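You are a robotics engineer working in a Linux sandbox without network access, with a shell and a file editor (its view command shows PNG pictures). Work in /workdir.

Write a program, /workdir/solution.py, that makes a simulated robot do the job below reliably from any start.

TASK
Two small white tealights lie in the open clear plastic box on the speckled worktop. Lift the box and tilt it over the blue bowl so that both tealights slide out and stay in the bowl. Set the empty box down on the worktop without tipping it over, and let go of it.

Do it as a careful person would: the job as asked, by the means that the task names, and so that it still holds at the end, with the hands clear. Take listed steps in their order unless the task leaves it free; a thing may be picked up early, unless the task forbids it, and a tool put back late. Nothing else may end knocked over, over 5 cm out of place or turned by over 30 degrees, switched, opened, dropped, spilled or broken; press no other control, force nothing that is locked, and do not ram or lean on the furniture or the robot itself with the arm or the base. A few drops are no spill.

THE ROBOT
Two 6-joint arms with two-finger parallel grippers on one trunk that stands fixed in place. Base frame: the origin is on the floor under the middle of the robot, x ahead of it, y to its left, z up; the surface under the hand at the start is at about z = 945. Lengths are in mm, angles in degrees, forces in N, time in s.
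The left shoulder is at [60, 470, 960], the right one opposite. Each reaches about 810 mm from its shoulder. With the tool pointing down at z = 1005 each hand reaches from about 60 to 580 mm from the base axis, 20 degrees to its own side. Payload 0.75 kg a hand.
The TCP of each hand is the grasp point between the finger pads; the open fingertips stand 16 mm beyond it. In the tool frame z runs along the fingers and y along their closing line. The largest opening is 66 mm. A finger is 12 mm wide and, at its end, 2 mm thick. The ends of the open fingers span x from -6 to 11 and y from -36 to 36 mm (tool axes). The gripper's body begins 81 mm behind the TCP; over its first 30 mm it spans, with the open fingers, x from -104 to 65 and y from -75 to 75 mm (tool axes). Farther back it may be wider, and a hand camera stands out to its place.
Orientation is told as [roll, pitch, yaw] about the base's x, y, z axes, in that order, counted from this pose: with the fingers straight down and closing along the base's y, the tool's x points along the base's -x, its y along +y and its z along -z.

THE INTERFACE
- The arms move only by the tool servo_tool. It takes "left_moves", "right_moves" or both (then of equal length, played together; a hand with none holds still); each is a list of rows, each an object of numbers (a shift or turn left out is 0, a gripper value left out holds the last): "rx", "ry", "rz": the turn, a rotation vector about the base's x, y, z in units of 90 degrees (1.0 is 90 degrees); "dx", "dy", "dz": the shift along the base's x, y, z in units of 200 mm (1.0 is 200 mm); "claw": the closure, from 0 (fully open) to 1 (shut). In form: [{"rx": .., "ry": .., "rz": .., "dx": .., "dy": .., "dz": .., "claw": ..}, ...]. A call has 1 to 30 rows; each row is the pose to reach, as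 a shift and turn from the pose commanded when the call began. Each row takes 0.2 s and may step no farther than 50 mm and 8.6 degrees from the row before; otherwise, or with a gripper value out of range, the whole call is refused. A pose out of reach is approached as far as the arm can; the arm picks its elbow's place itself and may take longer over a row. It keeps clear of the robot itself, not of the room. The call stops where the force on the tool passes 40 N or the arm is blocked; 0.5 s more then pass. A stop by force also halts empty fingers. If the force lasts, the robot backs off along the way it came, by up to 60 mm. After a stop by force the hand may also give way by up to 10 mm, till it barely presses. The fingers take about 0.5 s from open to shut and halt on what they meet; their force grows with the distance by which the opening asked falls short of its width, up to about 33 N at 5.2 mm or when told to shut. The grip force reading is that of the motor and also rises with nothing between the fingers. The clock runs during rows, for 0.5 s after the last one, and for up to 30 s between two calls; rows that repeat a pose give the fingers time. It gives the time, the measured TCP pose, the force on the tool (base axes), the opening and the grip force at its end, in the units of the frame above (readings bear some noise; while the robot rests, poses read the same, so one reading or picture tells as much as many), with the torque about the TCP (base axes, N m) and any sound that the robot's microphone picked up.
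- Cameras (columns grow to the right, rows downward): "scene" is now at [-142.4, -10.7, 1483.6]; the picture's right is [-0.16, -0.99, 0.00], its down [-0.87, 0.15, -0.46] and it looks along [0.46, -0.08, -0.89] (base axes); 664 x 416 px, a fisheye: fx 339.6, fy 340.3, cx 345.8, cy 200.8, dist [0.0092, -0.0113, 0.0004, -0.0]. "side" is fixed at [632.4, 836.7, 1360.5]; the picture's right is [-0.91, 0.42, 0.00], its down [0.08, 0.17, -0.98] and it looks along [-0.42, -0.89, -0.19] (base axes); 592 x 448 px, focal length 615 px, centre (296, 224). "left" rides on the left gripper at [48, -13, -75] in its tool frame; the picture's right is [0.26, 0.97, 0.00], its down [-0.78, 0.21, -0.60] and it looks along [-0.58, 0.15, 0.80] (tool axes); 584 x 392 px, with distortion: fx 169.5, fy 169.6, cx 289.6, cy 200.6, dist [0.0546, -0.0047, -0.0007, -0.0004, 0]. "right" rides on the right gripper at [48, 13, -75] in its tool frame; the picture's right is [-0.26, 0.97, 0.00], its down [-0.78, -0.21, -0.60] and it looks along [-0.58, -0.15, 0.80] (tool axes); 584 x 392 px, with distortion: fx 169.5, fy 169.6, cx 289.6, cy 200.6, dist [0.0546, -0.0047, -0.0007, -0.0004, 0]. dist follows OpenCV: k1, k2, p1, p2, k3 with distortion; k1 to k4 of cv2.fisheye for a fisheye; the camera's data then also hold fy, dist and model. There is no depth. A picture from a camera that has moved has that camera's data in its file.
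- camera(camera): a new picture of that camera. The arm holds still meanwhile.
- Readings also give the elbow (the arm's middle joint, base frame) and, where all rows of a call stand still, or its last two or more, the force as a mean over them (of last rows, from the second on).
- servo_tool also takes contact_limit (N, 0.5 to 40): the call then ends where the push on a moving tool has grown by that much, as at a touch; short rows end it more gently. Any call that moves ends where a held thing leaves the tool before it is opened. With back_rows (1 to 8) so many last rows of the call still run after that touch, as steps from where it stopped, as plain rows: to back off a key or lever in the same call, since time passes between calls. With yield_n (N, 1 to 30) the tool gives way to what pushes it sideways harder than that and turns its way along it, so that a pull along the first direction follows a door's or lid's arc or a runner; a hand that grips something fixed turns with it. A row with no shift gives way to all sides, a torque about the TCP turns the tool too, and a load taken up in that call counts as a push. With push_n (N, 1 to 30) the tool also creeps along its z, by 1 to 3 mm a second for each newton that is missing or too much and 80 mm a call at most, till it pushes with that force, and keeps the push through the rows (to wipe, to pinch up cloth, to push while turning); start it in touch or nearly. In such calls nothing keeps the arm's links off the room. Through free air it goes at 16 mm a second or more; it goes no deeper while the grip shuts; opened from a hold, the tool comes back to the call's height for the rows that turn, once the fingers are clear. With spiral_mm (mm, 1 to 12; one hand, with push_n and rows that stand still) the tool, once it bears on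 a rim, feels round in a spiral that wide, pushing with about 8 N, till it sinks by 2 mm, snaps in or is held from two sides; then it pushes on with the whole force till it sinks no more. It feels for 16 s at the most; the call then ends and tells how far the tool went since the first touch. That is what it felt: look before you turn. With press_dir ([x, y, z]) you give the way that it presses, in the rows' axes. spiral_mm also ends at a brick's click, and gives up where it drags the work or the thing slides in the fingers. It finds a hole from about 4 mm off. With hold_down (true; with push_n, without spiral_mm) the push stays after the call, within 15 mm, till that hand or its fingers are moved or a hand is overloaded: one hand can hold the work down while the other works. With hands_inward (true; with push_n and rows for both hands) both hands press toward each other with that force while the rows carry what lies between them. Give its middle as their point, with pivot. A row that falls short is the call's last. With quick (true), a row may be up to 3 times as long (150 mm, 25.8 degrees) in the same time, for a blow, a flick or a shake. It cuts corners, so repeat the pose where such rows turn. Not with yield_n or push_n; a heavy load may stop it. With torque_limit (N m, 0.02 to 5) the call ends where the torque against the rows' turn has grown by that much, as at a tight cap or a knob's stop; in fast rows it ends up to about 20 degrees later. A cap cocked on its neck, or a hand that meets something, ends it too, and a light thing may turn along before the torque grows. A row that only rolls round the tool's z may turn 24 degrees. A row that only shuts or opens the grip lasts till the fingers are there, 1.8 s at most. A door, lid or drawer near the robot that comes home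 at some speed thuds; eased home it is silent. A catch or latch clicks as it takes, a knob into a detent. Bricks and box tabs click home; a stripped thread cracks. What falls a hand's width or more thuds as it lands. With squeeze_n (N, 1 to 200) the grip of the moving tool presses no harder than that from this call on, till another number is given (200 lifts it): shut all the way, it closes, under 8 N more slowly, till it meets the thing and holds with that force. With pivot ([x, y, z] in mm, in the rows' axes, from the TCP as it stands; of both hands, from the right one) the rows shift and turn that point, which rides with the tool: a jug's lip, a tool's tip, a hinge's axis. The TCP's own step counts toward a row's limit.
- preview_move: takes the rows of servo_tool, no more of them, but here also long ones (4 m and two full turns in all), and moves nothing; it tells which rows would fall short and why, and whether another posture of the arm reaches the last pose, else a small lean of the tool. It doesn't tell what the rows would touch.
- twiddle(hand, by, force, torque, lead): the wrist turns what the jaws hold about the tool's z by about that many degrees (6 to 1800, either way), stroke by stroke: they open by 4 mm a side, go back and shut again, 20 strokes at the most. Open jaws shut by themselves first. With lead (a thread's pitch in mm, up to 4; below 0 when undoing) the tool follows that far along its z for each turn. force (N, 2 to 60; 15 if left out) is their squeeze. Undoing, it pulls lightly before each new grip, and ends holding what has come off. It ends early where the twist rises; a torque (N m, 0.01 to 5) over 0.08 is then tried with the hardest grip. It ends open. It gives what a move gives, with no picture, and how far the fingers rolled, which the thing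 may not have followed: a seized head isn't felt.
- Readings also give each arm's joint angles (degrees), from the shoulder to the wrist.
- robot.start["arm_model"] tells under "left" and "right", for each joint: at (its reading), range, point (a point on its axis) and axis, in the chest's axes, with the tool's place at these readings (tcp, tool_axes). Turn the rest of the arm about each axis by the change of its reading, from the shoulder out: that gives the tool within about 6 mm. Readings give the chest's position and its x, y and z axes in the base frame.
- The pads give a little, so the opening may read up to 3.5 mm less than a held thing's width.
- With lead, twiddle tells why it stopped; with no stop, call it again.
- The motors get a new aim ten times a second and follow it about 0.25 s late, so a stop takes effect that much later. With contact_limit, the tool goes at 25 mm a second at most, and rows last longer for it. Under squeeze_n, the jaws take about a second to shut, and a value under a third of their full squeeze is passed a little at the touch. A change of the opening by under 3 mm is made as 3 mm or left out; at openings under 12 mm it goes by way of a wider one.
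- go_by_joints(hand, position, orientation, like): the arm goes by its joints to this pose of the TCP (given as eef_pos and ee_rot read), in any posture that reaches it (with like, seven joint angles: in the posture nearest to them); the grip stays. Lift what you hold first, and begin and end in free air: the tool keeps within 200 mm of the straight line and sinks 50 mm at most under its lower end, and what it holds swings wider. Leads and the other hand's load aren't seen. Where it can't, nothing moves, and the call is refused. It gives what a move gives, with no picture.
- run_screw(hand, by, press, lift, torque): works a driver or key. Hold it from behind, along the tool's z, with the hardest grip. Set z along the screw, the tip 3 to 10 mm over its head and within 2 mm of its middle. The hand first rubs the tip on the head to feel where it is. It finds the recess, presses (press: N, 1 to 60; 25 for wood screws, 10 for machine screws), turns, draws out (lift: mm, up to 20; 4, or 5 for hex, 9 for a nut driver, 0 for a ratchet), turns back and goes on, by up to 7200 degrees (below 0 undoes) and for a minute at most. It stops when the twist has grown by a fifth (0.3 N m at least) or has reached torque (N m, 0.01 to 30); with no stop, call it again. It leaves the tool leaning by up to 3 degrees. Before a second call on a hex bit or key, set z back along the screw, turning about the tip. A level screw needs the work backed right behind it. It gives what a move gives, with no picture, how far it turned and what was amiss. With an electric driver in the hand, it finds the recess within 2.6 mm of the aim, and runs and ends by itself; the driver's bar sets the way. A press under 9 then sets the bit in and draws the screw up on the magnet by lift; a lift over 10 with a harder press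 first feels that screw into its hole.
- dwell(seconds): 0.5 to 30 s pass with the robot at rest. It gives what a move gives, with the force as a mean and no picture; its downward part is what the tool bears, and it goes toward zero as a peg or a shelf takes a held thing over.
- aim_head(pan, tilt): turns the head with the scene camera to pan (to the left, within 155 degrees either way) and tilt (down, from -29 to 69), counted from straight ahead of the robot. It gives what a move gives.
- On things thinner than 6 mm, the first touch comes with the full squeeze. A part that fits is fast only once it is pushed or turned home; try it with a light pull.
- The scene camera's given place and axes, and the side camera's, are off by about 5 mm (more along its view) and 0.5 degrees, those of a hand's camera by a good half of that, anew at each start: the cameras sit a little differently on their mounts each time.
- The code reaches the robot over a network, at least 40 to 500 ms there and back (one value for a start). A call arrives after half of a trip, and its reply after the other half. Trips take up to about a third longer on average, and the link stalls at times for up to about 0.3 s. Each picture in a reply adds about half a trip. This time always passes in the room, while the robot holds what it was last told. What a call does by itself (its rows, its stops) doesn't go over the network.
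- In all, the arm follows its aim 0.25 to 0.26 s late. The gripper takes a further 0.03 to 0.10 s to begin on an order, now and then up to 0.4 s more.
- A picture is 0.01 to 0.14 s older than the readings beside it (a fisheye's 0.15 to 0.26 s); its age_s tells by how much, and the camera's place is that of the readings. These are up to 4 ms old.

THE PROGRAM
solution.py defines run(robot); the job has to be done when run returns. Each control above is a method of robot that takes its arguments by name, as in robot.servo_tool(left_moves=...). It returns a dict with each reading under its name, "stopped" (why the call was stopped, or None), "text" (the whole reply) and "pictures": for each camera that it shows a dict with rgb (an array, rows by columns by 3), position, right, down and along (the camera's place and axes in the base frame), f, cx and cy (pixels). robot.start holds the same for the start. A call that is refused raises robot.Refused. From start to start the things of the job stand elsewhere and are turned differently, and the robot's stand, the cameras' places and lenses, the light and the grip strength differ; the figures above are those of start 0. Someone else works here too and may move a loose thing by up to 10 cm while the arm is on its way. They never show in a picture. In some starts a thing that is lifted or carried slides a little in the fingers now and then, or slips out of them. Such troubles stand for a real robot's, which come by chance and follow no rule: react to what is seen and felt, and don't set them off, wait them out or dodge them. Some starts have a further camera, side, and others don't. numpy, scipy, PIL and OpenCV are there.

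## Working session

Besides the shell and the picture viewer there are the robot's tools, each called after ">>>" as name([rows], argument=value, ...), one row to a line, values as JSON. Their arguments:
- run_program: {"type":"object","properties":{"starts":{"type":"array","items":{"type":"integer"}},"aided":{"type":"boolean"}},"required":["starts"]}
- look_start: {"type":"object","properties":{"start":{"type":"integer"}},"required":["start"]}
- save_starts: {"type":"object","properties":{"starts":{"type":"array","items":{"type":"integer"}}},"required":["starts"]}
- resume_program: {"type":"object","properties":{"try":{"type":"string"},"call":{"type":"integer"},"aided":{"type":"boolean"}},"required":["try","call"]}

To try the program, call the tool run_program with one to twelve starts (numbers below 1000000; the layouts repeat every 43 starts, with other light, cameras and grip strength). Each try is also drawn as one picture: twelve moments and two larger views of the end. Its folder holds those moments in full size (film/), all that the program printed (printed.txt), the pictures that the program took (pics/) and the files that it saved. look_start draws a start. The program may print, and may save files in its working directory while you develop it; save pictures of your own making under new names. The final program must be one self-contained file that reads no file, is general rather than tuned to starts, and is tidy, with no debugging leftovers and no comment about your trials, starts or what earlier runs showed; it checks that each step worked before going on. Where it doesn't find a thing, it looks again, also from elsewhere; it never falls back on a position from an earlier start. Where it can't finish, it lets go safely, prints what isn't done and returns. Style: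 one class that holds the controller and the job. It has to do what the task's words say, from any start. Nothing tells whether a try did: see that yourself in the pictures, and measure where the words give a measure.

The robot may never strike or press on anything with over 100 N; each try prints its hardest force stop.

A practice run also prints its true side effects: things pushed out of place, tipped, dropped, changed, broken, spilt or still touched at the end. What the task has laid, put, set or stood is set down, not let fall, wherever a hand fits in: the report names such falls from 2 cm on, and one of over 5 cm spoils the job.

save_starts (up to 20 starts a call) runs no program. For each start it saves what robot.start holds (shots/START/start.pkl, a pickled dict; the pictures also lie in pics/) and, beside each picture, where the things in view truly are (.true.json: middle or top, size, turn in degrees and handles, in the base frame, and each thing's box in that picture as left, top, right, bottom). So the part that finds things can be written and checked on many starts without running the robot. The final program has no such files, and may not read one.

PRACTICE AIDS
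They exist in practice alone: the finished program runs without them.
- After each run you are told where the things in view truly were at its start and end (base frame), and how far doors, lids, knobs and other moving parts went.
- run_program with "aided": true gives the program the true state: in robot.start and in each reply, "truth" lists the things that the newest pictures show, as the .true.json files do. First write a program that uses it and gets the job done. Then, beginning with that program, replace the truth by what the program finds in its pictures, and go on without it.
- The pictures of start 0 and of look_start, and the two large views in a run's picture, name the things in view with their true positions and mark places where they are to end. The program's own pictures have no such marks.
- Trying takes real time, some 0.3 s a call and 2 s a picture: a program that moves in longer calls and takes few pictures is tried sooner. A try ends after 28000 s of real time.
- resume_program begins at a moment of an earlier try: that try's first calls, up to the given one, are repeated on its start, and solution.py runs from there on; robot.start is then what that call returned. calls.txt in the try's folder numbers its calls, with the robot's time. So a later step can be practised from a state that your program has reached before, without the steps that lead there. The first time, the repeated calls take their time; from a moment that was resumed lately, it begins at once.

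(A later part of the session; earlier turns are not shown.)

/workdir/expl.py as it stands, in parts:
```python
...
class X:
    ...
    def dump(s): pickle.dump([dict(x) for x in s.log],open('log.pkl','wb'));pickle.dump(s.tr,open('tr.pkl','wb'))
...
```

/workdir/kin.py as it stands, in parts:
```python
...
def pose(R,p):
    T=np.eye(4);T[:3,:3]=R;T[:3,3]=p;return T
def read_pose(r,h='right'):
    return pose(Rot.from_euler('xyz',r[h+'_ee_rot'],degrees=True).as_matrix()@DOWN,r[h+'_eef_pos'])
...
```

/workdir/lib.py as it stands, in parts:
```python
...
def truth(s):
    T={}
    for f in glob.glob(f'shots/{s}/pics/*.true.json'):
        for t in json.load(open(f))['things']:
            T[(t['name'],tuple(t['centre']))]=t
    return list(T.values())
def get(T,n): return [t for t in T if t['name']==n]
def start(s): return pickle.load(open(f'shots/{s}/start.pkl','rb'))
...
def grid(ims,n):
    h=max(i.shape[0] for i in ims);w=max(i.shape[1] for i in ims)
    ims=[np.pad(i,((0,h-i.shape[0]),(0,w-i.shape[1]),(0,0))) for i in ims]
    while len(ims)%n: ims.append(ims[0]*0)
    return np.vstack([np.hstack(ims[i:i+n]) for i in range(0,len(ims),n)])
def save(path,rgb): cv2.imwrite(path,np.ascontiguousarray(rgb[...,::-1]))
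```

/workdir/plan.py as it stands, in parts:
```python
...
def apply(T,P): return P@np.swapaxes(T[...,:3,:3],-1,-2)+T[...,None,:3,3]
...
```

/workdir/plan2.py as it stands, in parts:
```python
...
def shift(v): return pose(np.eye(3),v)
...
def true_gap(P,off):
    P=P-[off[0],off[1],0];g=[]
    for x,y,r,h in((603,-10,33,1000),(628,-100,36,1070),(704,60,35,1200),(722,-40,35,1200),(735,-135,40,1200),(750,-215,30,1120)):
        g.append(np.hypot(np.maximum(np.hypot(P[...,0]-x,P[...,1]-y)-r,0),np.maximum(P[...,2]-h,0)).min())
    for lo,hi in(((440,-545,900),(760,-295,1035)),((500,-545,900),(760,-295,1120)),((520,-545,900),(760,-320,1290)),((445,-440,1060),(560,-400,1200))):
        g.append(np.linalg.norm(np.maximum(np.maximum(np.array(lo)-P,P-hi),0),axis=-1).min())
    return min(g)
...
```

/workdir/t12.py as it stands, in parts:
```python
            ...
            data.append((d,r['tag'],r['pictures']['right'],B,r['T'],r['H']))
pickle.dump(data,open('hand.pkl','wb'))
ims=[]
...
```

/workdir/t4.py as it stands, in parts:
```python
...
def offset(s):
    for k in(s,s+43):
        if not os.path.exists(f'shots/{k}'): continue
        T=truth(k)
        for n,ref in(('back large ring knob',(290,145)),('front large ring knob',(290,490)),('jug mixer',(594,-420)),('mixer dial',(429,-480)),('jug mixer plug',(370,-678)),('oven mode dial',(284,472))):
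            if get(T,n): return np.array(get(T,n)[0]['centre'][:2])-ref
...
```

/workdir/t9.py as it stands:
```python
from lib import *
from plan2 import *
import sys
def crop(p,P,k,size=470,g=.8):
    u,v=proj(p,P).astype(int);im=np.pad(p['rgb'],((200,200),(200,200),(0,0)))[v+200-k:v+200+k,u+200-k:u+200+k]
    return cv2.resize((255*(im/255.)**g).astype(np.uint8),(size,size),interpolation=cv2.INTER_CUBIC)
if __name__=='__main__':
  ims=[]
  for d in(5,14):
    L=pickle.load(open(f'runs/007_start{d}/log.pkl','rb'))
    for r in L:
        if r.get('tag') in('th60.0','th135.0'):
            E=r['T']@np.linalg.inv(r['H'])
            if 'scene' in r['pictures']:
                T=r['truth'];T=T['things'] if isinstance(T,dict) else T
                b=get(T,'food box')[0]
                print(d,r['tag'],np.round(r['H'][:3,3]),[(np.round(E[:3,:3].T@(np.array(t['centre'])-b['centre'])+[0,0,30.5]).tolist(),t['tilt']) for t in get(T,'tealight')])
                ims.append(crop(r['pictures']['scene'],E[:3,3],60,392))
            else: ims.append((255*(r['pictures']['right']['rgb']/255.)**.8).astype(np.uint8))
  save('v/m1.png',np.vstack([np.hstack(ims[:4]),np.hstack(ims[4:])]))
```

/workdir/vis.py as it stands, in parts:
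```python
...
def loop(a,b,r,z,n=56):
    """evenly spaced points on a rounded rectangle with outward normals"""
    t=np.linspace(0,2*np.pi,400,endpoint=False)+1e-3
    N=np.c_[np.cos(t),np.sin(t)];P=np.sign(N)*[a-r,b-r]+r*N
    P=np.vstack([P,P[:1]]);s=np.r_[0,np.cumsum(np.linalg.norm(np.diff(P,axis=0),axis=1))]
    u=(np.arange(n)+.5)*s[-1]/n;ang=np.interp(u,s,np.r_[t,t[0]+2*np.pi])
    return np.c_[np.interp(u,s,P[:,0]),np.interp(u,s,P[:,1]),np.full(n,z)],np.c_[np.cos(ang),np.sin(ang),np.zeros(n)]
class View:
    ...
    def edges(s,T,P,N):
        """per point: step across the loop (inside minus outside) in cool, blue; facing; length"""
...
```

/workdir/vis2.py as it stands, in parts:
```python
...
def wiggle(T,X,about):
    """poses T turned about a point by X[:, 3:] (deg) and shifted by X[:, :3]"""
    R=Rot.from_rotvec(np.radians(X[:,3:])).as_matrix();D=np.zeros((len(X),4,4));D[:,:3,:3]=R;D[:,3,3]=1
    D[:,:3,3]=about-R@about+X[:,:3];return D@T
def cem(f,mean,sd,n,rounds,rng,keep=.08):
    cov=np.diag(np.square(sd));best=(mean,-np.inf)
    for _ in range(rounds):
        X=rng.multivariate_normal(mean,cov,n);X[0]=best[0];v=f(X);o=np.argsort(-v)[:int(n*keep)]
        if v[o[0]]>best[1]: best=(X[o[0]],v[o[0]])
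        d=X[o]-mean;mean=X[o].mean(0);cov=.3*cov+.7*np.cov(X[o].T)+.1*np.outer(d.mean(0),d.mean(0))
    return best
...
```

View /workdir/v/m1.png

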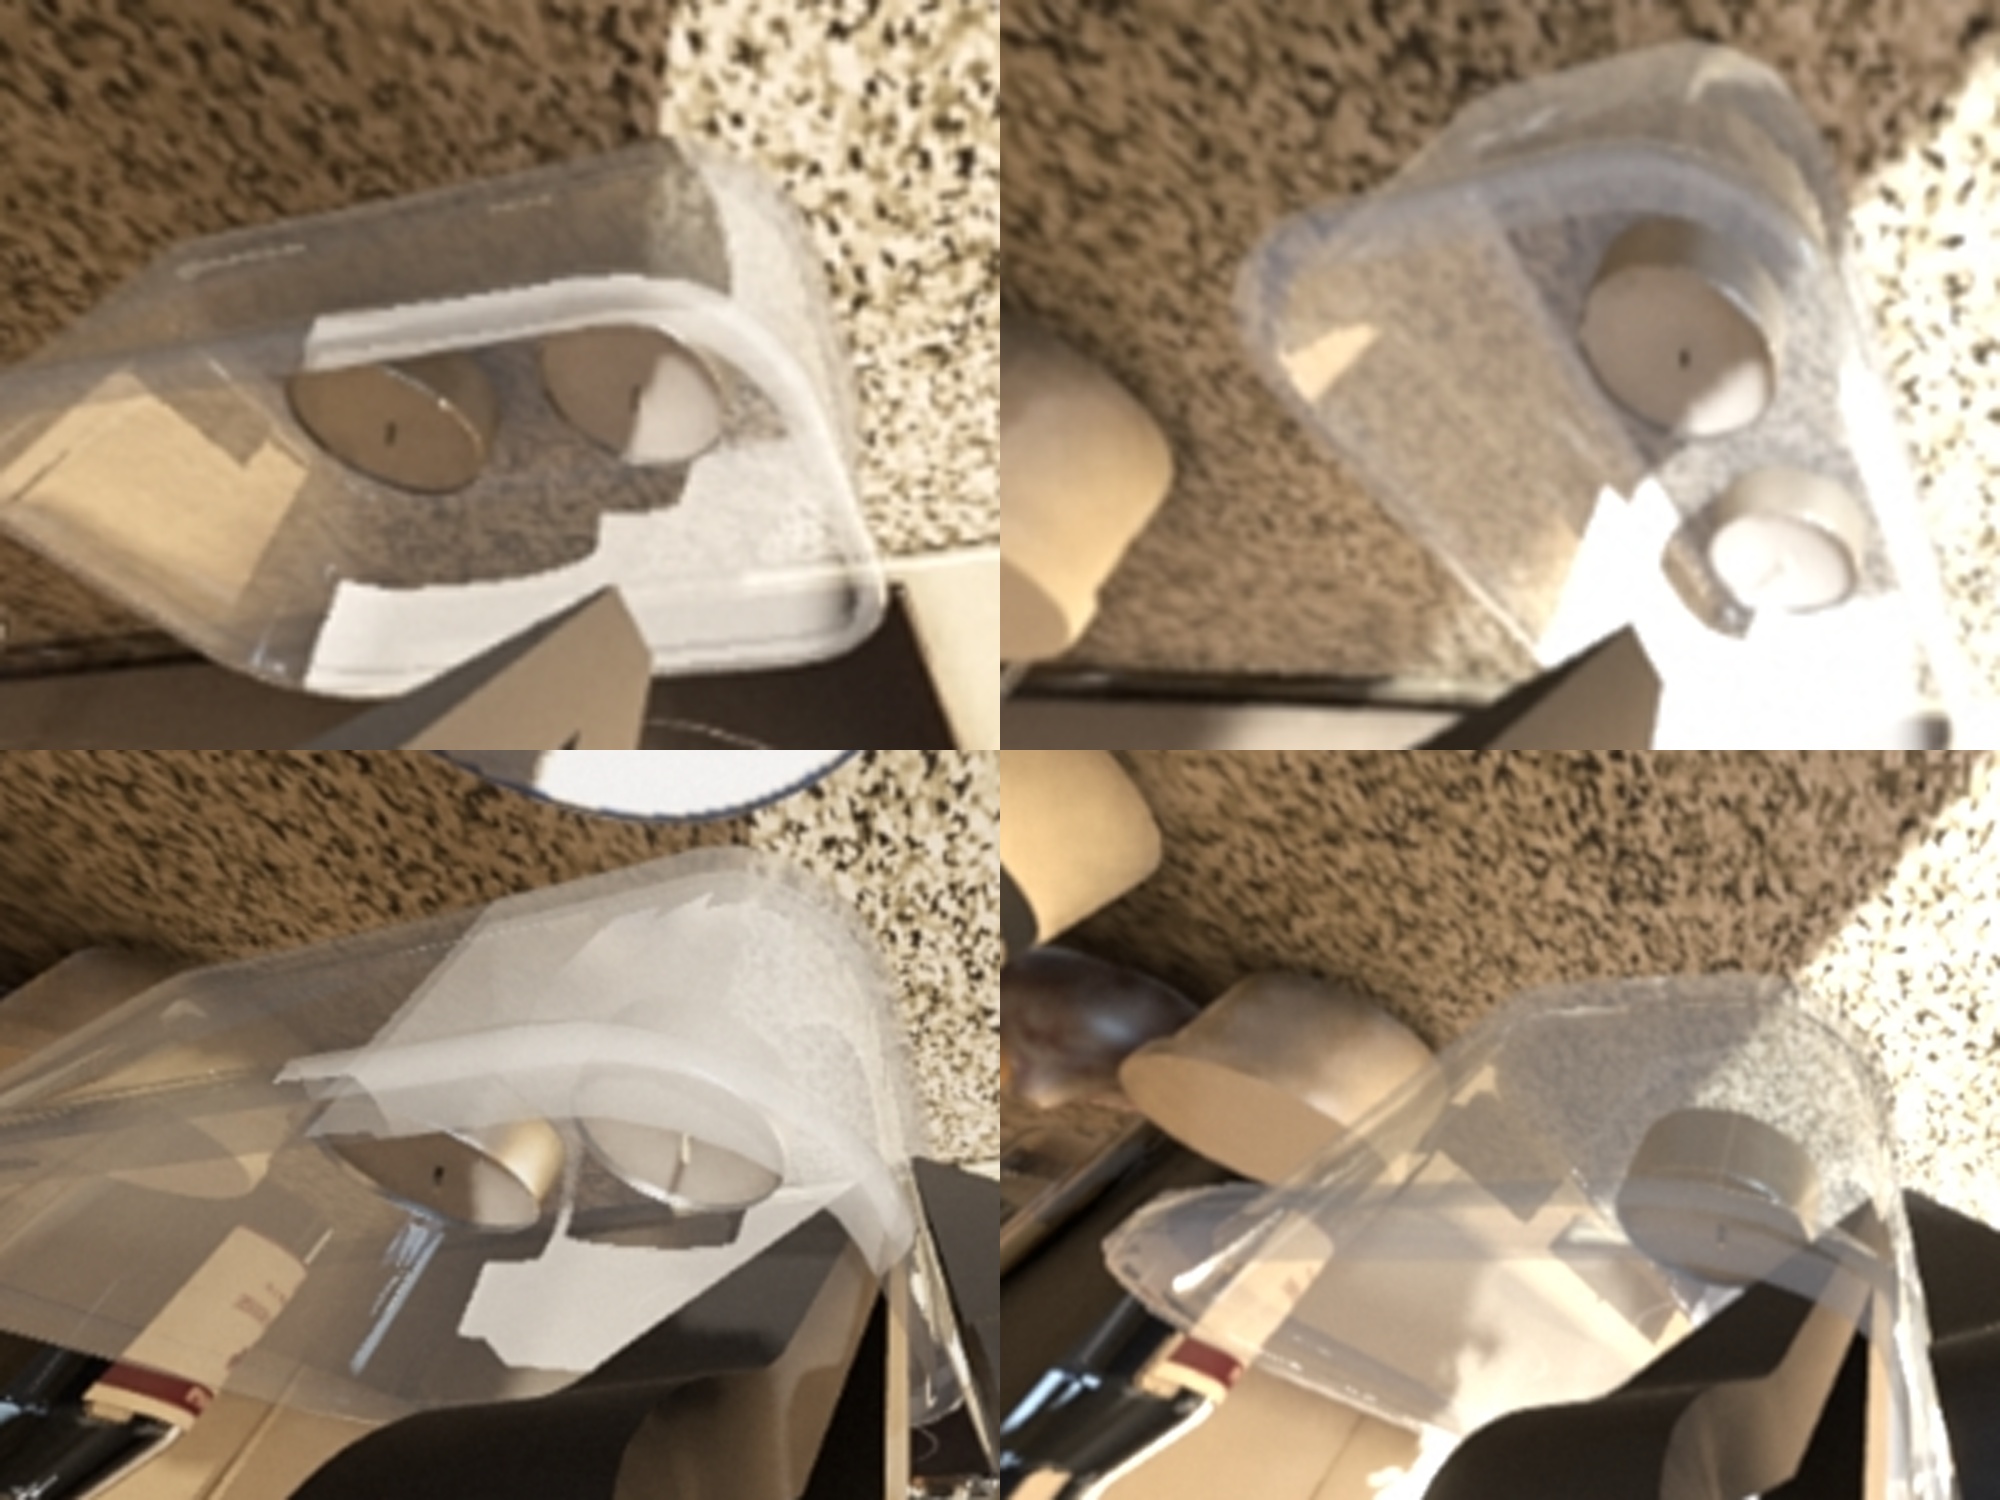

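```bash
cd /workdir && cat > t13.py <<'E'
from lib import *
from vis2 import *
import sys,time
def circle(c,r,n=32):
    a=np.arange(n)*2*np.pi/n;N=np.c_[np.cos(a),np.sin(a),0*a];return np.array(c)+r*N,N
sig=lambda x:1/(1+np.exp(-np.clip(x,-30,30)))
class Fit:
    def __init__(s,p,B,T,D):
        s.p=p;s.B=B;s.tcp=T[:3,3];s.V={k:View(p,k) for k in(2.5,1.4,.8)};s.x=np.zeros(6);s.weights(D)
    def curves(s,D):
        return [loop(D['a'],D['b'],D['r'],D['z'],80),loop(D['a0'],D['b0'],D['r0'],D['z0'],64),circle([30,0,D['zt']],D['rt']),circle([-30,0,D['zt']],D['rt']),loop(D['a'],D['b'],D['r'],D['zf'],80),loop(D['a']-D['fw'],D['b']-D['fw'],D['r']-D['fw'],D['zi'],80)]
    def weights(s,D):
        T=wiggle(s.B,s.x[None],s.tcp);s.w=[]
        for i,(P,N) in enumerate(s.curves(D)):
            c,b,f,up,L=s.V[.8].edges(T,P,N);uv=project(s.p,apply(T,P))
            ok=(uv[...,1]>6)&(uv[...,0]>4)&(uv[...,0]<580)&((uv[...,1]<150)|((abs(uv[...,0]-300)<55)&(uv[...,1]<220)))
            front=sig((f-.17*up)/.04)
            s.w.append(ok*np.sqrt(L/6)*[1-front,front,1,1,front,front][i]/80)
    def parts(s,X,D,k):
        T=wiggle(s.B,X,s.tcp);o=[]
        for i,((P,N),w) in enumerate(zip(s.curves(D),s.w)):
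            c,b,*_=s.V[k].edges(T,P,N)
            o.append(((c+.5*b+.5*abs(b) if i<2 else .7*abs(b)+.3*abs(c) if i<4 else (.5*c+.25*b)*(1 if i==4 else -1))*w).sum(-1))
        return np.array(o)
    def f(s,X,D,k): return s.parts(X,D,k).sum(0)-.005*((X/SD)**2).sum(1)
SD=np.array([7,7,7,3,3,3.])
if __name__=='__main__':
  data=pickle.load(open('hand.pkl','rb'))
  D=dict(a=81,b=45,r=25,z=59,a0=70,b0=35,r0=18,z0=2,zt=20,rt=19,zf=55,fw=6,zi=60)
  F=[Fit(p,B,T,D) for d,tag,p,B,T,H in data];rng=np.random.default_rng(0)
  for it in range(4):
    for f in F:
        if it<2:
            x=np.zeros(6)
            for k,n,r,m in((2.5,800,4,1),(1.4,400,4,.45),(.8,200,5,.2)): x,v=cem(lambda X:f.f(X,D,k),x,SD*m,n,r,rng)
            if v>f.f(f.x[None],D,.8)[0]: f.x=x
        f.weights(D);f.x,f.v=cem(lambda X:f.f(X,D,.8),f.x,SD*.15,150,5,rng)
    for key in list(D)*2:
        if key in('a','b'): continue
        ds=np.arange(-3,3.1,.5)*(2 if key[0]=='r' and key!='rt' else 1)
        sc=[sum(f.f(f.x[None],{**D,key:D[key]+d},.8)[0] for f in F) for d in ds];D[key]+=float(ds[np.argmax(sc)])
    print(D,np.mean([f.v for f in F]),np.mean([f.parts(f.x[None],D,.8)[:,0] for f in F],0).round(2))
  ims=[]
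  for f,(d,tag,p,B,T,H) in zip(F,data):
    G=wiggle(B,f.x[None],f.tcp)[0];print(d,tag[:3],np.round(f.x).astype(int),f'{f.v:.2f}',end='\n' if tag=='pre' else ' | ')
    if tag!='aligned' and d in(3,5,9,14,18,26):
        im=cv2.resize(p['rgb'],None,fx=2,fy=2,interpolation=cv2.INTER_CUBIC)
        for P,N in f.curves(D)[:4]:
            for u in project(p,apply(G,P)):
                if abs(u).max()<2000: cv2.circle(im,tuple(np.round(u*2+.5).astype(int).tolist()),1,(0,200,0),-1)
        ims.append(im[:400,250:890])
  save('v/m1.png',grid(ims,3));pickle.dump((D,[f.x for f in F]),open('cal.pkl','wb'))
E
time python3 t13.py
```

```text
{'a': 81, 'b': 45, 'r': 25.0, 'z': 59.0, 'a0': 70.0, 'b0': 35.0, 'r0': 18.0, 'z0': 2.0, 'zt': 20.0, 'rt': 19.0, 'zf': 56.0, 'fw': 5.5, 'zi': 59.5} 2.3949660541476114 [1.4  0.21 0.27 0.29 0.12 0.13]
{'a': 81, 'b': 45, 'r': 25.0, 'z': 59.0, 'a0': 70.0, 'b0': 35.0, 'r0': 18.0, 'z0': 2.0, 'zt': 20.0, 'rt': 19.0, 'zf': 56.0, 'fw': 5.5, 'zi': 59.5} 2.4278675823043425 [1.4  0.21 0.28 0.29 0.13 0.14]
{'a': 81, 'b': 45, 'r': 25.0, 'z': 59.0, 'a0': 70.0, 'b0': 35.0, 'r0': 18.0, 'z0': 2.0, 'zt': 20.0, 'rt': 19.0, 'zf': 56.0, 'fw': 5.5, 'zi': 59.5} 2.428503131838599 [1.41 0.2  0.27 0.29 0.13 0.14]
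{'a': 81, 'b': 45, 'r': 25.0, 'z': 59.0, 'a0': 70.0, 'b0': 35.0, 'r0': 18.0, 'z0': 2.0, 'zt': 20.0, 'rt': 19.0, 'zf': 56.0, 'fw': 5.5, 'zi': 59.5} 2.4288865342774004 [1.41 0.2  0.28 0.29 0.13 0.14]
3 rad [-6 -5 -1  0  1 -1] 2.96 | 3 ali [-4 -8  4 -1  1  0] 2.90 | 3 pre [-2 -6  3 -1  1  0] 2.07
5 rad [ -2 -12  -6   1  -1   2] 2.73 | 5 ali [  5 -11   2   2   0   3] 2.32 | 5 pre [ 0 -6 -2  1 -4  2] 2.01
7 rad [-11   4  -5   4  -4  -4] 2.55 | 7 ali [0 1 1 3 1 0] 2.53 | 7 pre [2 4 2 2 2 0] 2.26
9 rad [-5  2 -5  6 -2 -3] 2.20 | 9 ali [-1  4 -1  4  0  0] 2.38 | 9 pre [ 0  5 -2  3  1 -1] 2.56
11 rad [-6  5 -6  1 -2  0] 2.64 | 11 ali [-3 -1 -4  1 -1 -1] 2.14 | 11 pre [-5  1 -4  1 -2  0] 2.23
14 rad [ -3   0 -13  -2  -4   0] 2.39 | 14 ali [ 5 -5  3 -2 -2  0] 2.41 | 14 pre [ 4 -3  3 -2 -1  0] 2.50
18 rad [  3 -11  -4   5   3  -1] 2.55 | 18 ali [  1 -10  11   5   2   3] 2.70 | 18 pre [ 0 -6 10  7  3  1] 2.05
26 rad [ 7  2 -2  3 -2  2] 2.63 | 26 ali [ 2  5  0  2 -1  0] 2.48 | 26 pre [-1  8  1  0 -1 -1] 2.10
real	1m5.855s
user	1m4.386s
sys	0m1.624s
```

View /workdir/v/m1.png

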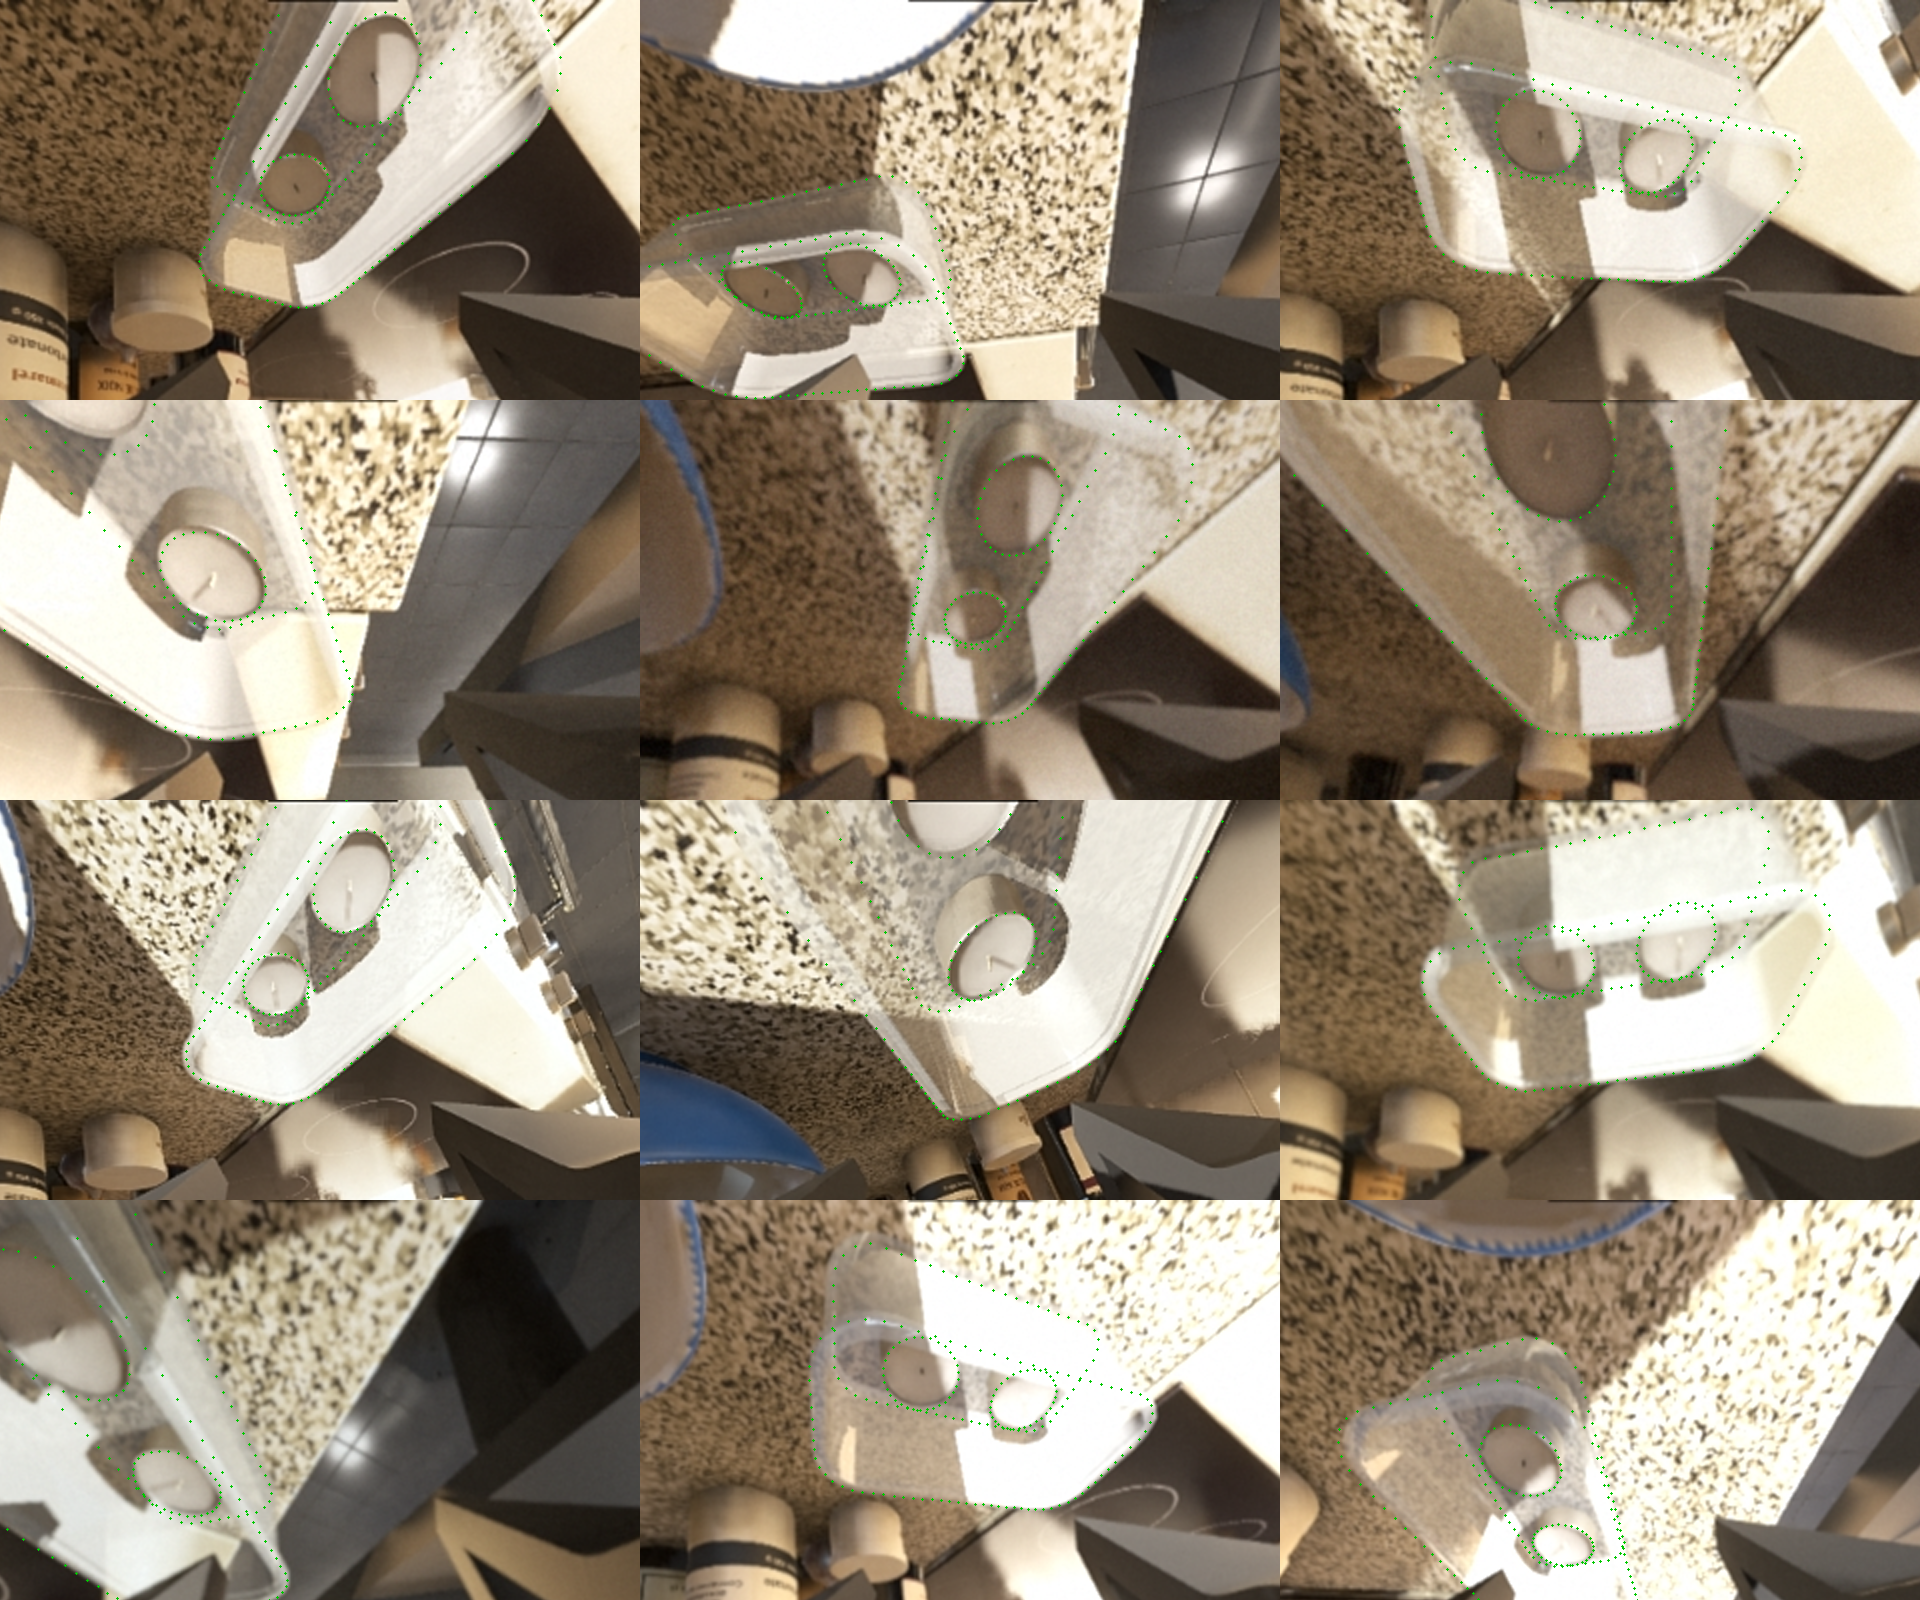

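```bash
cd /workdir && cat > t14.py <<'E'
from t13 import *
from scipy.optimize import minimize
data=pickle.load(open('hand.pkl','rb'));D,xs=pickle.load(open('cal.pkl','rb'))
F=[Fit(p,B,T,D) for d,tag,p,B,T,H in data]
for f,x in zip(F,xs): f.x=x;f.weights(D)
keys=[k for k in D if k not in('a','b')]+['b'];S=np.array([1,1,1,.5,.5,.5])
def obj(v,k):
    Dd={**D,**dict(zip(keys,v[:len(keys)]))};X=v[len(keys):].reshape(-1,6)*S;g=[];tot=0
    for f,x in zip(F,X):
        y=f.f(x+np.vstack([np.zeros(6),.3*np.diag(S),-.3*np.diag(S)]),Dd,k);tot+=y[0];g+=list((y[1:7]-y[7:])/.6)
    gd=[sum(f.f(x[None],{**Dd,q:Dd[q]+.3},k)[0]-f.f(x[None],{**Dd,q:Dd[q]-.3},k)[0] for f,x in zip(F,X))/.6 for q in keys]
    return -tot,-np.r_[gd,g]
v=np.r_[[D[k] for k in keys],(np.array(xs)/S).ravel()]
for k in(1.4,.8):
    r=minimize(obj,v,args=(k,),jac=True,method='L-BFGS-B',options=dict(maxfun=45));v=r.x
    print(k,r.fun/24,dict(zip(keys,v.round(1).tolist())))
print(np.round(v[len(keys):].reshape(8,-1)*np.tile(S,3)).astype(int))
E
time python3 t14.py
```

```text
1.4 -2.570900576457711 {'r': 25.0, 'z': 59.5, 'a0': 70.0, 'b0': 34.0, 'r0': 17.0, 'z0': 1.9, 'zt': 21.7, 'rt': 18.6, 'zf': 56.4, 'fw': 5.1, 'zi': 60.0, 'b': 44.8}
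0.8 -2.4464569348920704 {'r': 25.1, 'z': 59.4, 'a0': 70.4, 'b0': 34.4, 'r0': 17.6, 'z0': 2.4, 'zt': 21.5, 'rt': 18.5, 'zf': 56.7, 'fw': 5.5, 'zi': 59.8, 'b': 44.9}
[[ -6  -4   0  -1   1  -1  -3  -7   4  -1   2   0  -2  -6   2  -2   1   0]
 [ -2 -12  -6   1  -1   2   4 -11   3   1   0   3   0  -7  -2   1  -3   3]
 [-10   3  -5   4  -3  -3   0   1   1   3   1   0   1   4   3   1   2   0]
 [ -5   2  -5   6  -1  -3  -2   4  -1   3   1   0  -1   5  -2   3   1  -1]
 [ -6   5  -6   1  -2   0  -3   0  -4   1  -1  -1  -4   1  -4   1  -1   0]
 [ -2  -1 -13  -2  -4   0   6  -4   3  -2  -1   0   4  -2   3  -3  -1  -1]
 [  2 -11  -4   5   3  -1   1  -9  11   4   2   3   0  -6  10   7   3   1]
 [  7   2  -1   2  -1   1   2   6   0   2  -1   0  -1   8   1   0  -1  -1]]
real	1m28.251s
user	1m32.473s
sys	0m0.412s
```

```bash
cd /workdir
python3 - <<'E'
from t4 import *
from vis import loop
for s in range(43):
    T=truth(s);b=get(T,'food box')[0];w=np.array(get(T,'cereal bowl')[0]['centre'][:2]);off=offset(s)
    B=pose(Rz(b['yaw']),[*b['centre'][:2],945]);P=apply(B,loop(70.5,34.5,17.5,0)[0]);Q=apply(B,loop(81,45,25,60)[0]);v=B[:2,3]-[60,-470]
    print(s,off.astype(int),B[:2,3].astype(int),w.astype(int),'D',int(np.hypot(*v)),'rel',int((b['yaw']-np.degrees(np.arctan2(v[1],v[0]))+90)%180-90),'hob',int(120+off[1]-P[:,1].max()),'fr',int(P[:,0].min()-285-off[0]),int(w[0]-285-off[0]),'gap',int(np.linalg.norm(Q[:,:2]-w,axis=1).min()-75),int(true_gap(Q,off)),int(true_gap(np.array([[*w,1013]]),off)-75))
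E
```

```text
0 [0 0] [375   2] [ 377 -178] D 567 rel -73 hob 68 fr 16 92 gap 51 111 57
1 [50  0] [405  37] [ 418 -186] D 613 rel -89 hob 21 fr 0 83 gap 76 135 55
2 [100   0] [558  40] [ 457 -193] D 712 rel -54 hob 37 fr 100 72 gap 126 37 56
3 [50  0] [490  27] [ 402 -126] D 657 rel -49 hob 58 fr 84 67 gap 37 50 115
4 [50  0] [436  34] [ 520 -185] D 628 rel -62 hob 43 fr 28 185 gap 93 107 35
5 [100 -50] [477 -10] [ 476 -225] D 620 rel 60 hob 6 fr 42 91 gap 55 131 61
6 [100   0] [471  36] [ 561 -169] D 651 rel -4 hob 16 fr 19 176 gap 89 134 51
7 [  0 -50] [369   0] [ 416 -206] D 562 rel -54 hob 33 fr 13 131 gap 87 124 66
8 [150   0] [533  37] [ 502 -161] D 693 rel 2 hob 14 fr 33 67 gap 43 126 85
9 [100 -50] [501 -44] [ 521 -230] D 613 rel -27 hob 64 fr 42 136 gap 63 85 41
10 [100 -50] [497  14] [ 578 -243] D 652 rel -43 hob 17 fr 40 193 gap 142 101 27
11 [0 0] [372  19] [ 464 -184] D 580 rel 32 hob 30 fr 52 179 gap 63 153 36
12 [50  0] [463  38] [ 514 -175] D 648 rel 68 hob 10 fr 69 179 gap 59 87 45
13 [150   0] [504  25] [ 600 -174] D 664 rel 37 hob 23 fr 30 165 gap 62 172 46
14 [50  0] [397  14] [ 415 -166] D 589 rel -57 hob 69 fr -8 80 gap 59 142 74
15 [50  0] [431  13] [ 521 -169] D 609 rel -76 hob 52 fr 23 186 gap 48 106 51
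16 [50  0] [445  42] [ 410 -143] D 640 rel -62 hob 35 fr 37 75 gap 68 99 96
17 [50  0] [442  26] [ 497 -178] D 626 rel -81 hob 35 fr 34 162 gap 60 97 42
18 [100 -50] [463 -16] [ 447 -219] D 607 rel 85 hob 18 fr 11 62 gap 54 129 81
19 [50  0] [426  17] [ 508 -173] D 609 rel -74 hob 50 fr 18 173 gap 55 111 47
20 [50  0] [431  65] [ 438 -171] D 651 rel -60 hob 15 fr 24 103 gap 114 117 59
21 [100   0] [478  19] [ 555 -181] D 643 rel 84 hob 33 fr 26 170 gap 55 113 39
22 [50  0] [482   6] [ 512 -161] D 636 rel -45 hob 76 fr 75 177 gap 48 56 59
23 [  0 -50] [357 -30] [ 393 -229] D 530 rel 4 hob 28 fr 13 108 gap 48 154 50
24 [150   0] [573   2] [ 560 -200] D 697 rel 79 hob 46 fr 78 125 gap 46 77 24
25 [0 0] [448  35] [ 441 -156] D 636 rel -64 hob 39 fr 90 156 gap 68 47 64
26 [50  0] [478 -14] [ 460 -200] D 618 rel 55 hob 61 fr 97 125 gap 27 93 24
27 [150   0] [578  29] [ 493 -250] D 719 rel 76 hob 19 fr 84 58 gap 140 72 31
28 [100   0] [485   7] [ 486 -177] D 638 rel -22 hob 57 fr 27 101 gap 47 102 54
29 [0 0] [447  -1] [ 441 -184] D 608 rel 87 hob 55 fr 93 156 gap 35 44 36
30 [  0 -50] [374 -46] [ 462 -224] D 527 rel -76 hob 62 fr 16 177 gap 44 112 46
31 [150   0] [567  37] [ 548 -176] D 717 rel 52 hob 10 fr 91 113 gap 55 101 51
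32 [150   0] [529   2] [ 560 -200] D 665 rel 31 hob 45 fr 48 125 gap 45 143 24
33 [50  0] [447  39] [ 435 -197] D 639 rel -13 hob 17 fr 42 100 gap 86 107 37
34 [  50 -100] [540 -66] [ 503 -295] D 627 rel 57 hob 13 fr 163 168 gap 72 28 25
35 [50  0] [458 -27] [ 496 -196] D 595 rel -45 hob 109 fr 51 161 gap 50 81 24
36 [0 0] [450  30] [ 434 -174] D 634 rel 48 hob 17 fr 120 149 gap 45 65 46
37 [50  0] [435  15] [ 493 -166] D 613 rel -47 hob 66 fr 28 158 gap 65 102 54
38 [150   0] [551  24] [ 620 -172] D 696 rel 4 hob 27 fr 51 185 gap 66 105 48
39 [100   0] [554 -58] [ 510 -200] D 643 rel -38 hob 142 fr 98 125 gap 21 39 24
40 [0 0] [365 -15] [ 410 -200] D 547 rel 64 hob 63 fr 20 125 gap 31 138 24
41 [50  0] [459  34] [ 417 -190] D 642 rel 82 hob 18 fr 57 82 gap 82 84 52
42 [50  0] [479  18] [ 407 -167] D 643 rel -26 hob 48 fr 71 72 gap 47 61 77
```

```bash
cd /workdir && python3 - <<'E'
from lib import *
from plan2 import *
np.set_printoptions(linewidth=200,suppress=True)
for d in (3,5,7,9,11,14,18,26):
    tr=pickle.load(open(f'runs/007_start{d}/tr.pkl','rb'))
    Q=np.array([ik(read_pose(r))[0] for _,c,T,r in tr]);C=np.array([ik(c)[0] for _,c,T,r in tr]);E=Q-C;dq=np.diff(Q,axis=0);E=E[1:]
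    s=''
    for j in range(6):
        u=E[dq[:,j]>.7,j];w=E[dq[:,j]<-.7,j];s+=f' | {np.median(u):.1f}±{u.std():.1f} {np.median(w):.1f}±{w.std():.1f}'
    print(d,s)
    if d==18:
        for i in range(5,16): print('   ',tr[i][0],(read_pose(tr[i][3])-tr[i][2])[:3,3].round(),dq[i-1,:3].round(1),E[i-1,:3].round(1),Q[i,1:3].round())
E
```

```text
3  | 5.5±2.9 5.0±2.9 | -16.0±8.2 -18.1±3.6 | 37.3±12.3 24.7±14.6 | -3.3±12.4 -8.1±11.0 | -30.7±7.6 -31.3±9.8 | 40.0±5.0 38.2±12.9
5  | -0.1±0.1 0.3±0.1 | -0.3±0.2 2.2±0.3 | 0.4±1.1 1.6±0.4 | -0.1±0.3 0.2±0.4 | -0.7±0.3 0.0±0.3 | -0.1±0.3 0.1±0.5
7  | -0.1±0.1 0.3±0.2 | 0.1±0.3 2.4±0.4 | -0.2±0.4 0.7±0.3 | -0.7±0.7 -0.1±0.4 | -0.1±0.5 0.4±0.4 | 0.2±0.5 0.7±0.6
9  | -0.2±0.2 0.2±0.1 | -0.2±0.8 2.4±0.4 | -0.2±0.6 1.1±0.9 | 0.2±0.2 0.5±0.5 | -0.3±0.5 0.2±0.4 | -0.3±0.4 0.2±0.3
11  | -0.2±0.1 0.1±0.1 | -0.1±0.4 2.4±0.3 | -0.1±0.4 0.9±0.6 | 0.1±0.3 0.5±0.4 | -0.4±0.4 0.2±0.3 | -0.3±0.3 0.2±0.3
14  | -0.1±0.1 0.3±0.1 | 0.1±0.7 2.2±0.5 | -0.1±0.4 1.1±0.3 | -0.4±0.4 0.2±0.3 | 0.0±0.3 0.5±0.4 | -0.3±0.4 0.4±0.6
18  | 4.0±5.2 4.5±4.1 | -25.2±11.2 -22.8±5.6 | 35.8±11.9 37.5±17.2 | 0.6±15.2 1.6±17.5 | -36.4±10.0 -34.2±12.6 | 55.6±11.6 46.3±17.3
     [  4.  -0. -16.] [  2.8 -13.7  35.6] [ -4.4 -19.4  38.8] [33. 50.]
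     fix [-1. -0. -4.] [ 0.5 -1.3 -0.3] [ -4.3 -19.   38.5] [31. 50.]
     [-6. -2. 20.] [  0.1   9.7 -15.7] [ -3.8 -12.6  22.8] [41. 34.]
     fix [-2.  0.  5.] [-0.   2.2 -1.1] [ -3.6 -12.5  21.7] [43. 33.]
     [ 4.  1. -0.] [-0.4  0.1  8.5] [ -3.8 -16.   30.3] [43. 42.]
     fix [ 4. -1. -4.] [-0.1 -0.6  1.9] [ -4.2 -16.5  32.2] [43. 43.]
     fix [-3.  1. -9.] [ 0.6 -0.1  0.9] [ -3.9 -16.1  33.1] [43. 44.]
     [-2. -1.  7.] [-0.1 -0.3 -7.4] [ -3.7 -13.7  25.8] [42. 37.]
     fix [-0.  0.  5.] [-0.2  0.2  0.4] [ -3.7 -14.3  26.1] [43. 37.]
     [  9.   5. -21.] [ -0.2 -10.9  10. ] [ -4.2 -18.2  36.1] [32. 47.]
     fix [ 2. -0.  0.] [ 0.1 -2.8  0.6] [ -4.5 -18.7  36.8] [29. 48.]
26  | 1.8±2.6 0.2±1.8 | -19.9±8.1 -17.3±4.7 | 37.8±13.3 35.4±14.8 | 1.8±9.9 5.2±11.4 | -24.7±9.6 -26.0±11.0 | 32.5±6.9 32.5±10.3
```

```bash
cd /workdir
cat > t15.py <<'E'
from t13 import *
data=pickle.load(open('hand.pkl','rb'));_,xs=pickle.load(open('cal.pkl','rb'))
D=dict(a=81,b=45,r=25,z=59.5,a0=70.5,b0=34.5,r0=17.5,z0=2.4,zt=21.5,rt=18.5,zf=56.5,fw=5.5,zi=60)
rng=np.random.default_rng(1);SD2=np.array([12,10,7,3,3,3.])
for (d,tag,p,B,T,H),x0 in zip(data,xs):
    if tag=='radial':continue
    print(d,tag[:3],end=' ')
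    for trial in range(4):
        e=rng.normal(size=3)*[9,6,0] if trial<3 else np.array([35,35,0])*rng.choice([-1,1],3)
        f=Fit(p,shift(e)@B,T,D);g=lambda X,k:f.parts(X,D,k)[[0,1,4,5]].sum(0)-.005*((X/SD2)**2).sum(1)
        x=np.zeros(6)
        for k,n,r,m in((2.5,1000,4,1),(1.4,400,4,.35),(.8,200,5,.15)):
            x,v=cem(lambda X:g(X,k),x,SD2*m,n,r,rng);f.x=x;f.weights(D)
        G=wiggle(f.B,x[None],f.tcp)[0];G0=wiggle(B,x0[None],f.tcp)[0]
        print(np.round((G@H-G0@H)[:3,3]).astype(int),round(np.degrees(Rot.from_matrix(G[:3,:3]@G0[:3,:3].T).magnitude())),f'{v/sum(f.w[i].sum() for i in(0,1,4,5)):.2f}',end=' | ')
    print()
from t9 import crop
ims=[]
for s in range(60):
    P=start(s)['pictures'];w=get(truth(s),'cereal bowl')[0]['centre']
    if s<8: ims.append(crop(P['scene'],w,50,330))
for s in range(60):
    P=start(s)['pictures'];w=get(truth(s),'cereal bowl')[0]['centre']
    if 'side' in P and len(ims)<12: ims.append(crop(P['side'],w,65,330))
save('v/m1.png',grid(ims,4))
E
time python3 t15.py
```

```text
3 ali [ 8 -2  3] 5 1.04 | [ 8 -2  4] 5 1.03 | [ 8 -3  5] 6 1.02 | [ 12  11 -17] 10 1.09 | 
3 pre [ 0  1 -3] 1 0.90 | [ 0  0 -2] 1 0.90 | [ 0  0 -1] 1 0.90 | [ 0  2 -4] 2 0.80 | 
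5 ali [ 0 -1 -1] 1 1.01 | [ 0 -1 -1] 1 1.02 | [ 0  0 -1] 1 1.01 | [-7 16 -3] 6 0.66 | 
5 pre [-4 12 -3] 3 1.18 | [-2  6 -1] 2 1.20 | [-1  1  1] 2 1.23 | [ 2 -7  0] 3 1.11 | 
7 ali [ 0  0 -1] 0 1.67 | [0 0 0] 1 1.66 | [ 0  0 -1] 0 1.67 | [ 9 -2  1] 7 1.06 | 
7 pre [ 3  0 -5] 3 1.71 | [ 8  1 -4] 3 1.63 | [13  1 -4] 3 1.55 | [-11  -1   3] 4 1.52 | 
9 ali [ 7  2 -1] 3 1.06 | [1 0 4] 4 1.23 | [ 0  0 -1] 1 1.33 | [-4  0 -5] 6 1.52 | 
9 pre [ 1  0 -1] 1 1.81 | [17  5 -4] 4 1.08 | [ 1  1 -1] 1 1.77 | [-12  -3   0] 3 1.65 | 
11 ali [ 0  0 -1] 2 1.32 | [ 0 -1  1] 2 1.27 | [ 0 -1 -1] 2 1.31 | [ 0  9 -4] 7 0.89 | 
11 pre [-2 10  7] 8 0.72 | [-2 -1  8] 7 1.01 | [-2  0  8] 7 1.02 | [-19 -24  15] 3 1.21 | 
14 ali [0 0 0] 1 1.18 | [0 0 0] 1 1.17 | [-1  0  0] 1 1.17 | [ 0  0 -1] 0 1.11 | 
14 pre [ 0  0 -1] 0 1.82 | [ 7 -1 -3] 3 1.71 | [ 1  0 -2] 1 1.79 | [-7  0  1] 2 1.67 | 
18 ali [0 0 0] 1 1.26 | [0 0 0] 0 1.26 | [ 0 -1  1] 1 1.20 | [-21  21  -1] 4 0.69 | 
18 pre [-5  5  0] 2 0.89 | [-12  15  -2] 7 0.71 | [-10  12  -1] 5 0.78 | [-50 -47 -26] 4 0.86 | 
26 ali [-3 -1 10] 6 1.16 | [-3 -1 10] 6 1.13 | [ 0 -1  1] 2 1.31 | [ 0  0 -1] 0 1.29 | 
26 pre [ 0  0 -1] 0 0.88 | [ 0  0 -1] 0 0.89 | [ 0  1 -1] 0 0.88 | [1 0 1] 3 0.75 | 
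real	1m0.091s
user	0m58.542s
sys	0m0.627s
```

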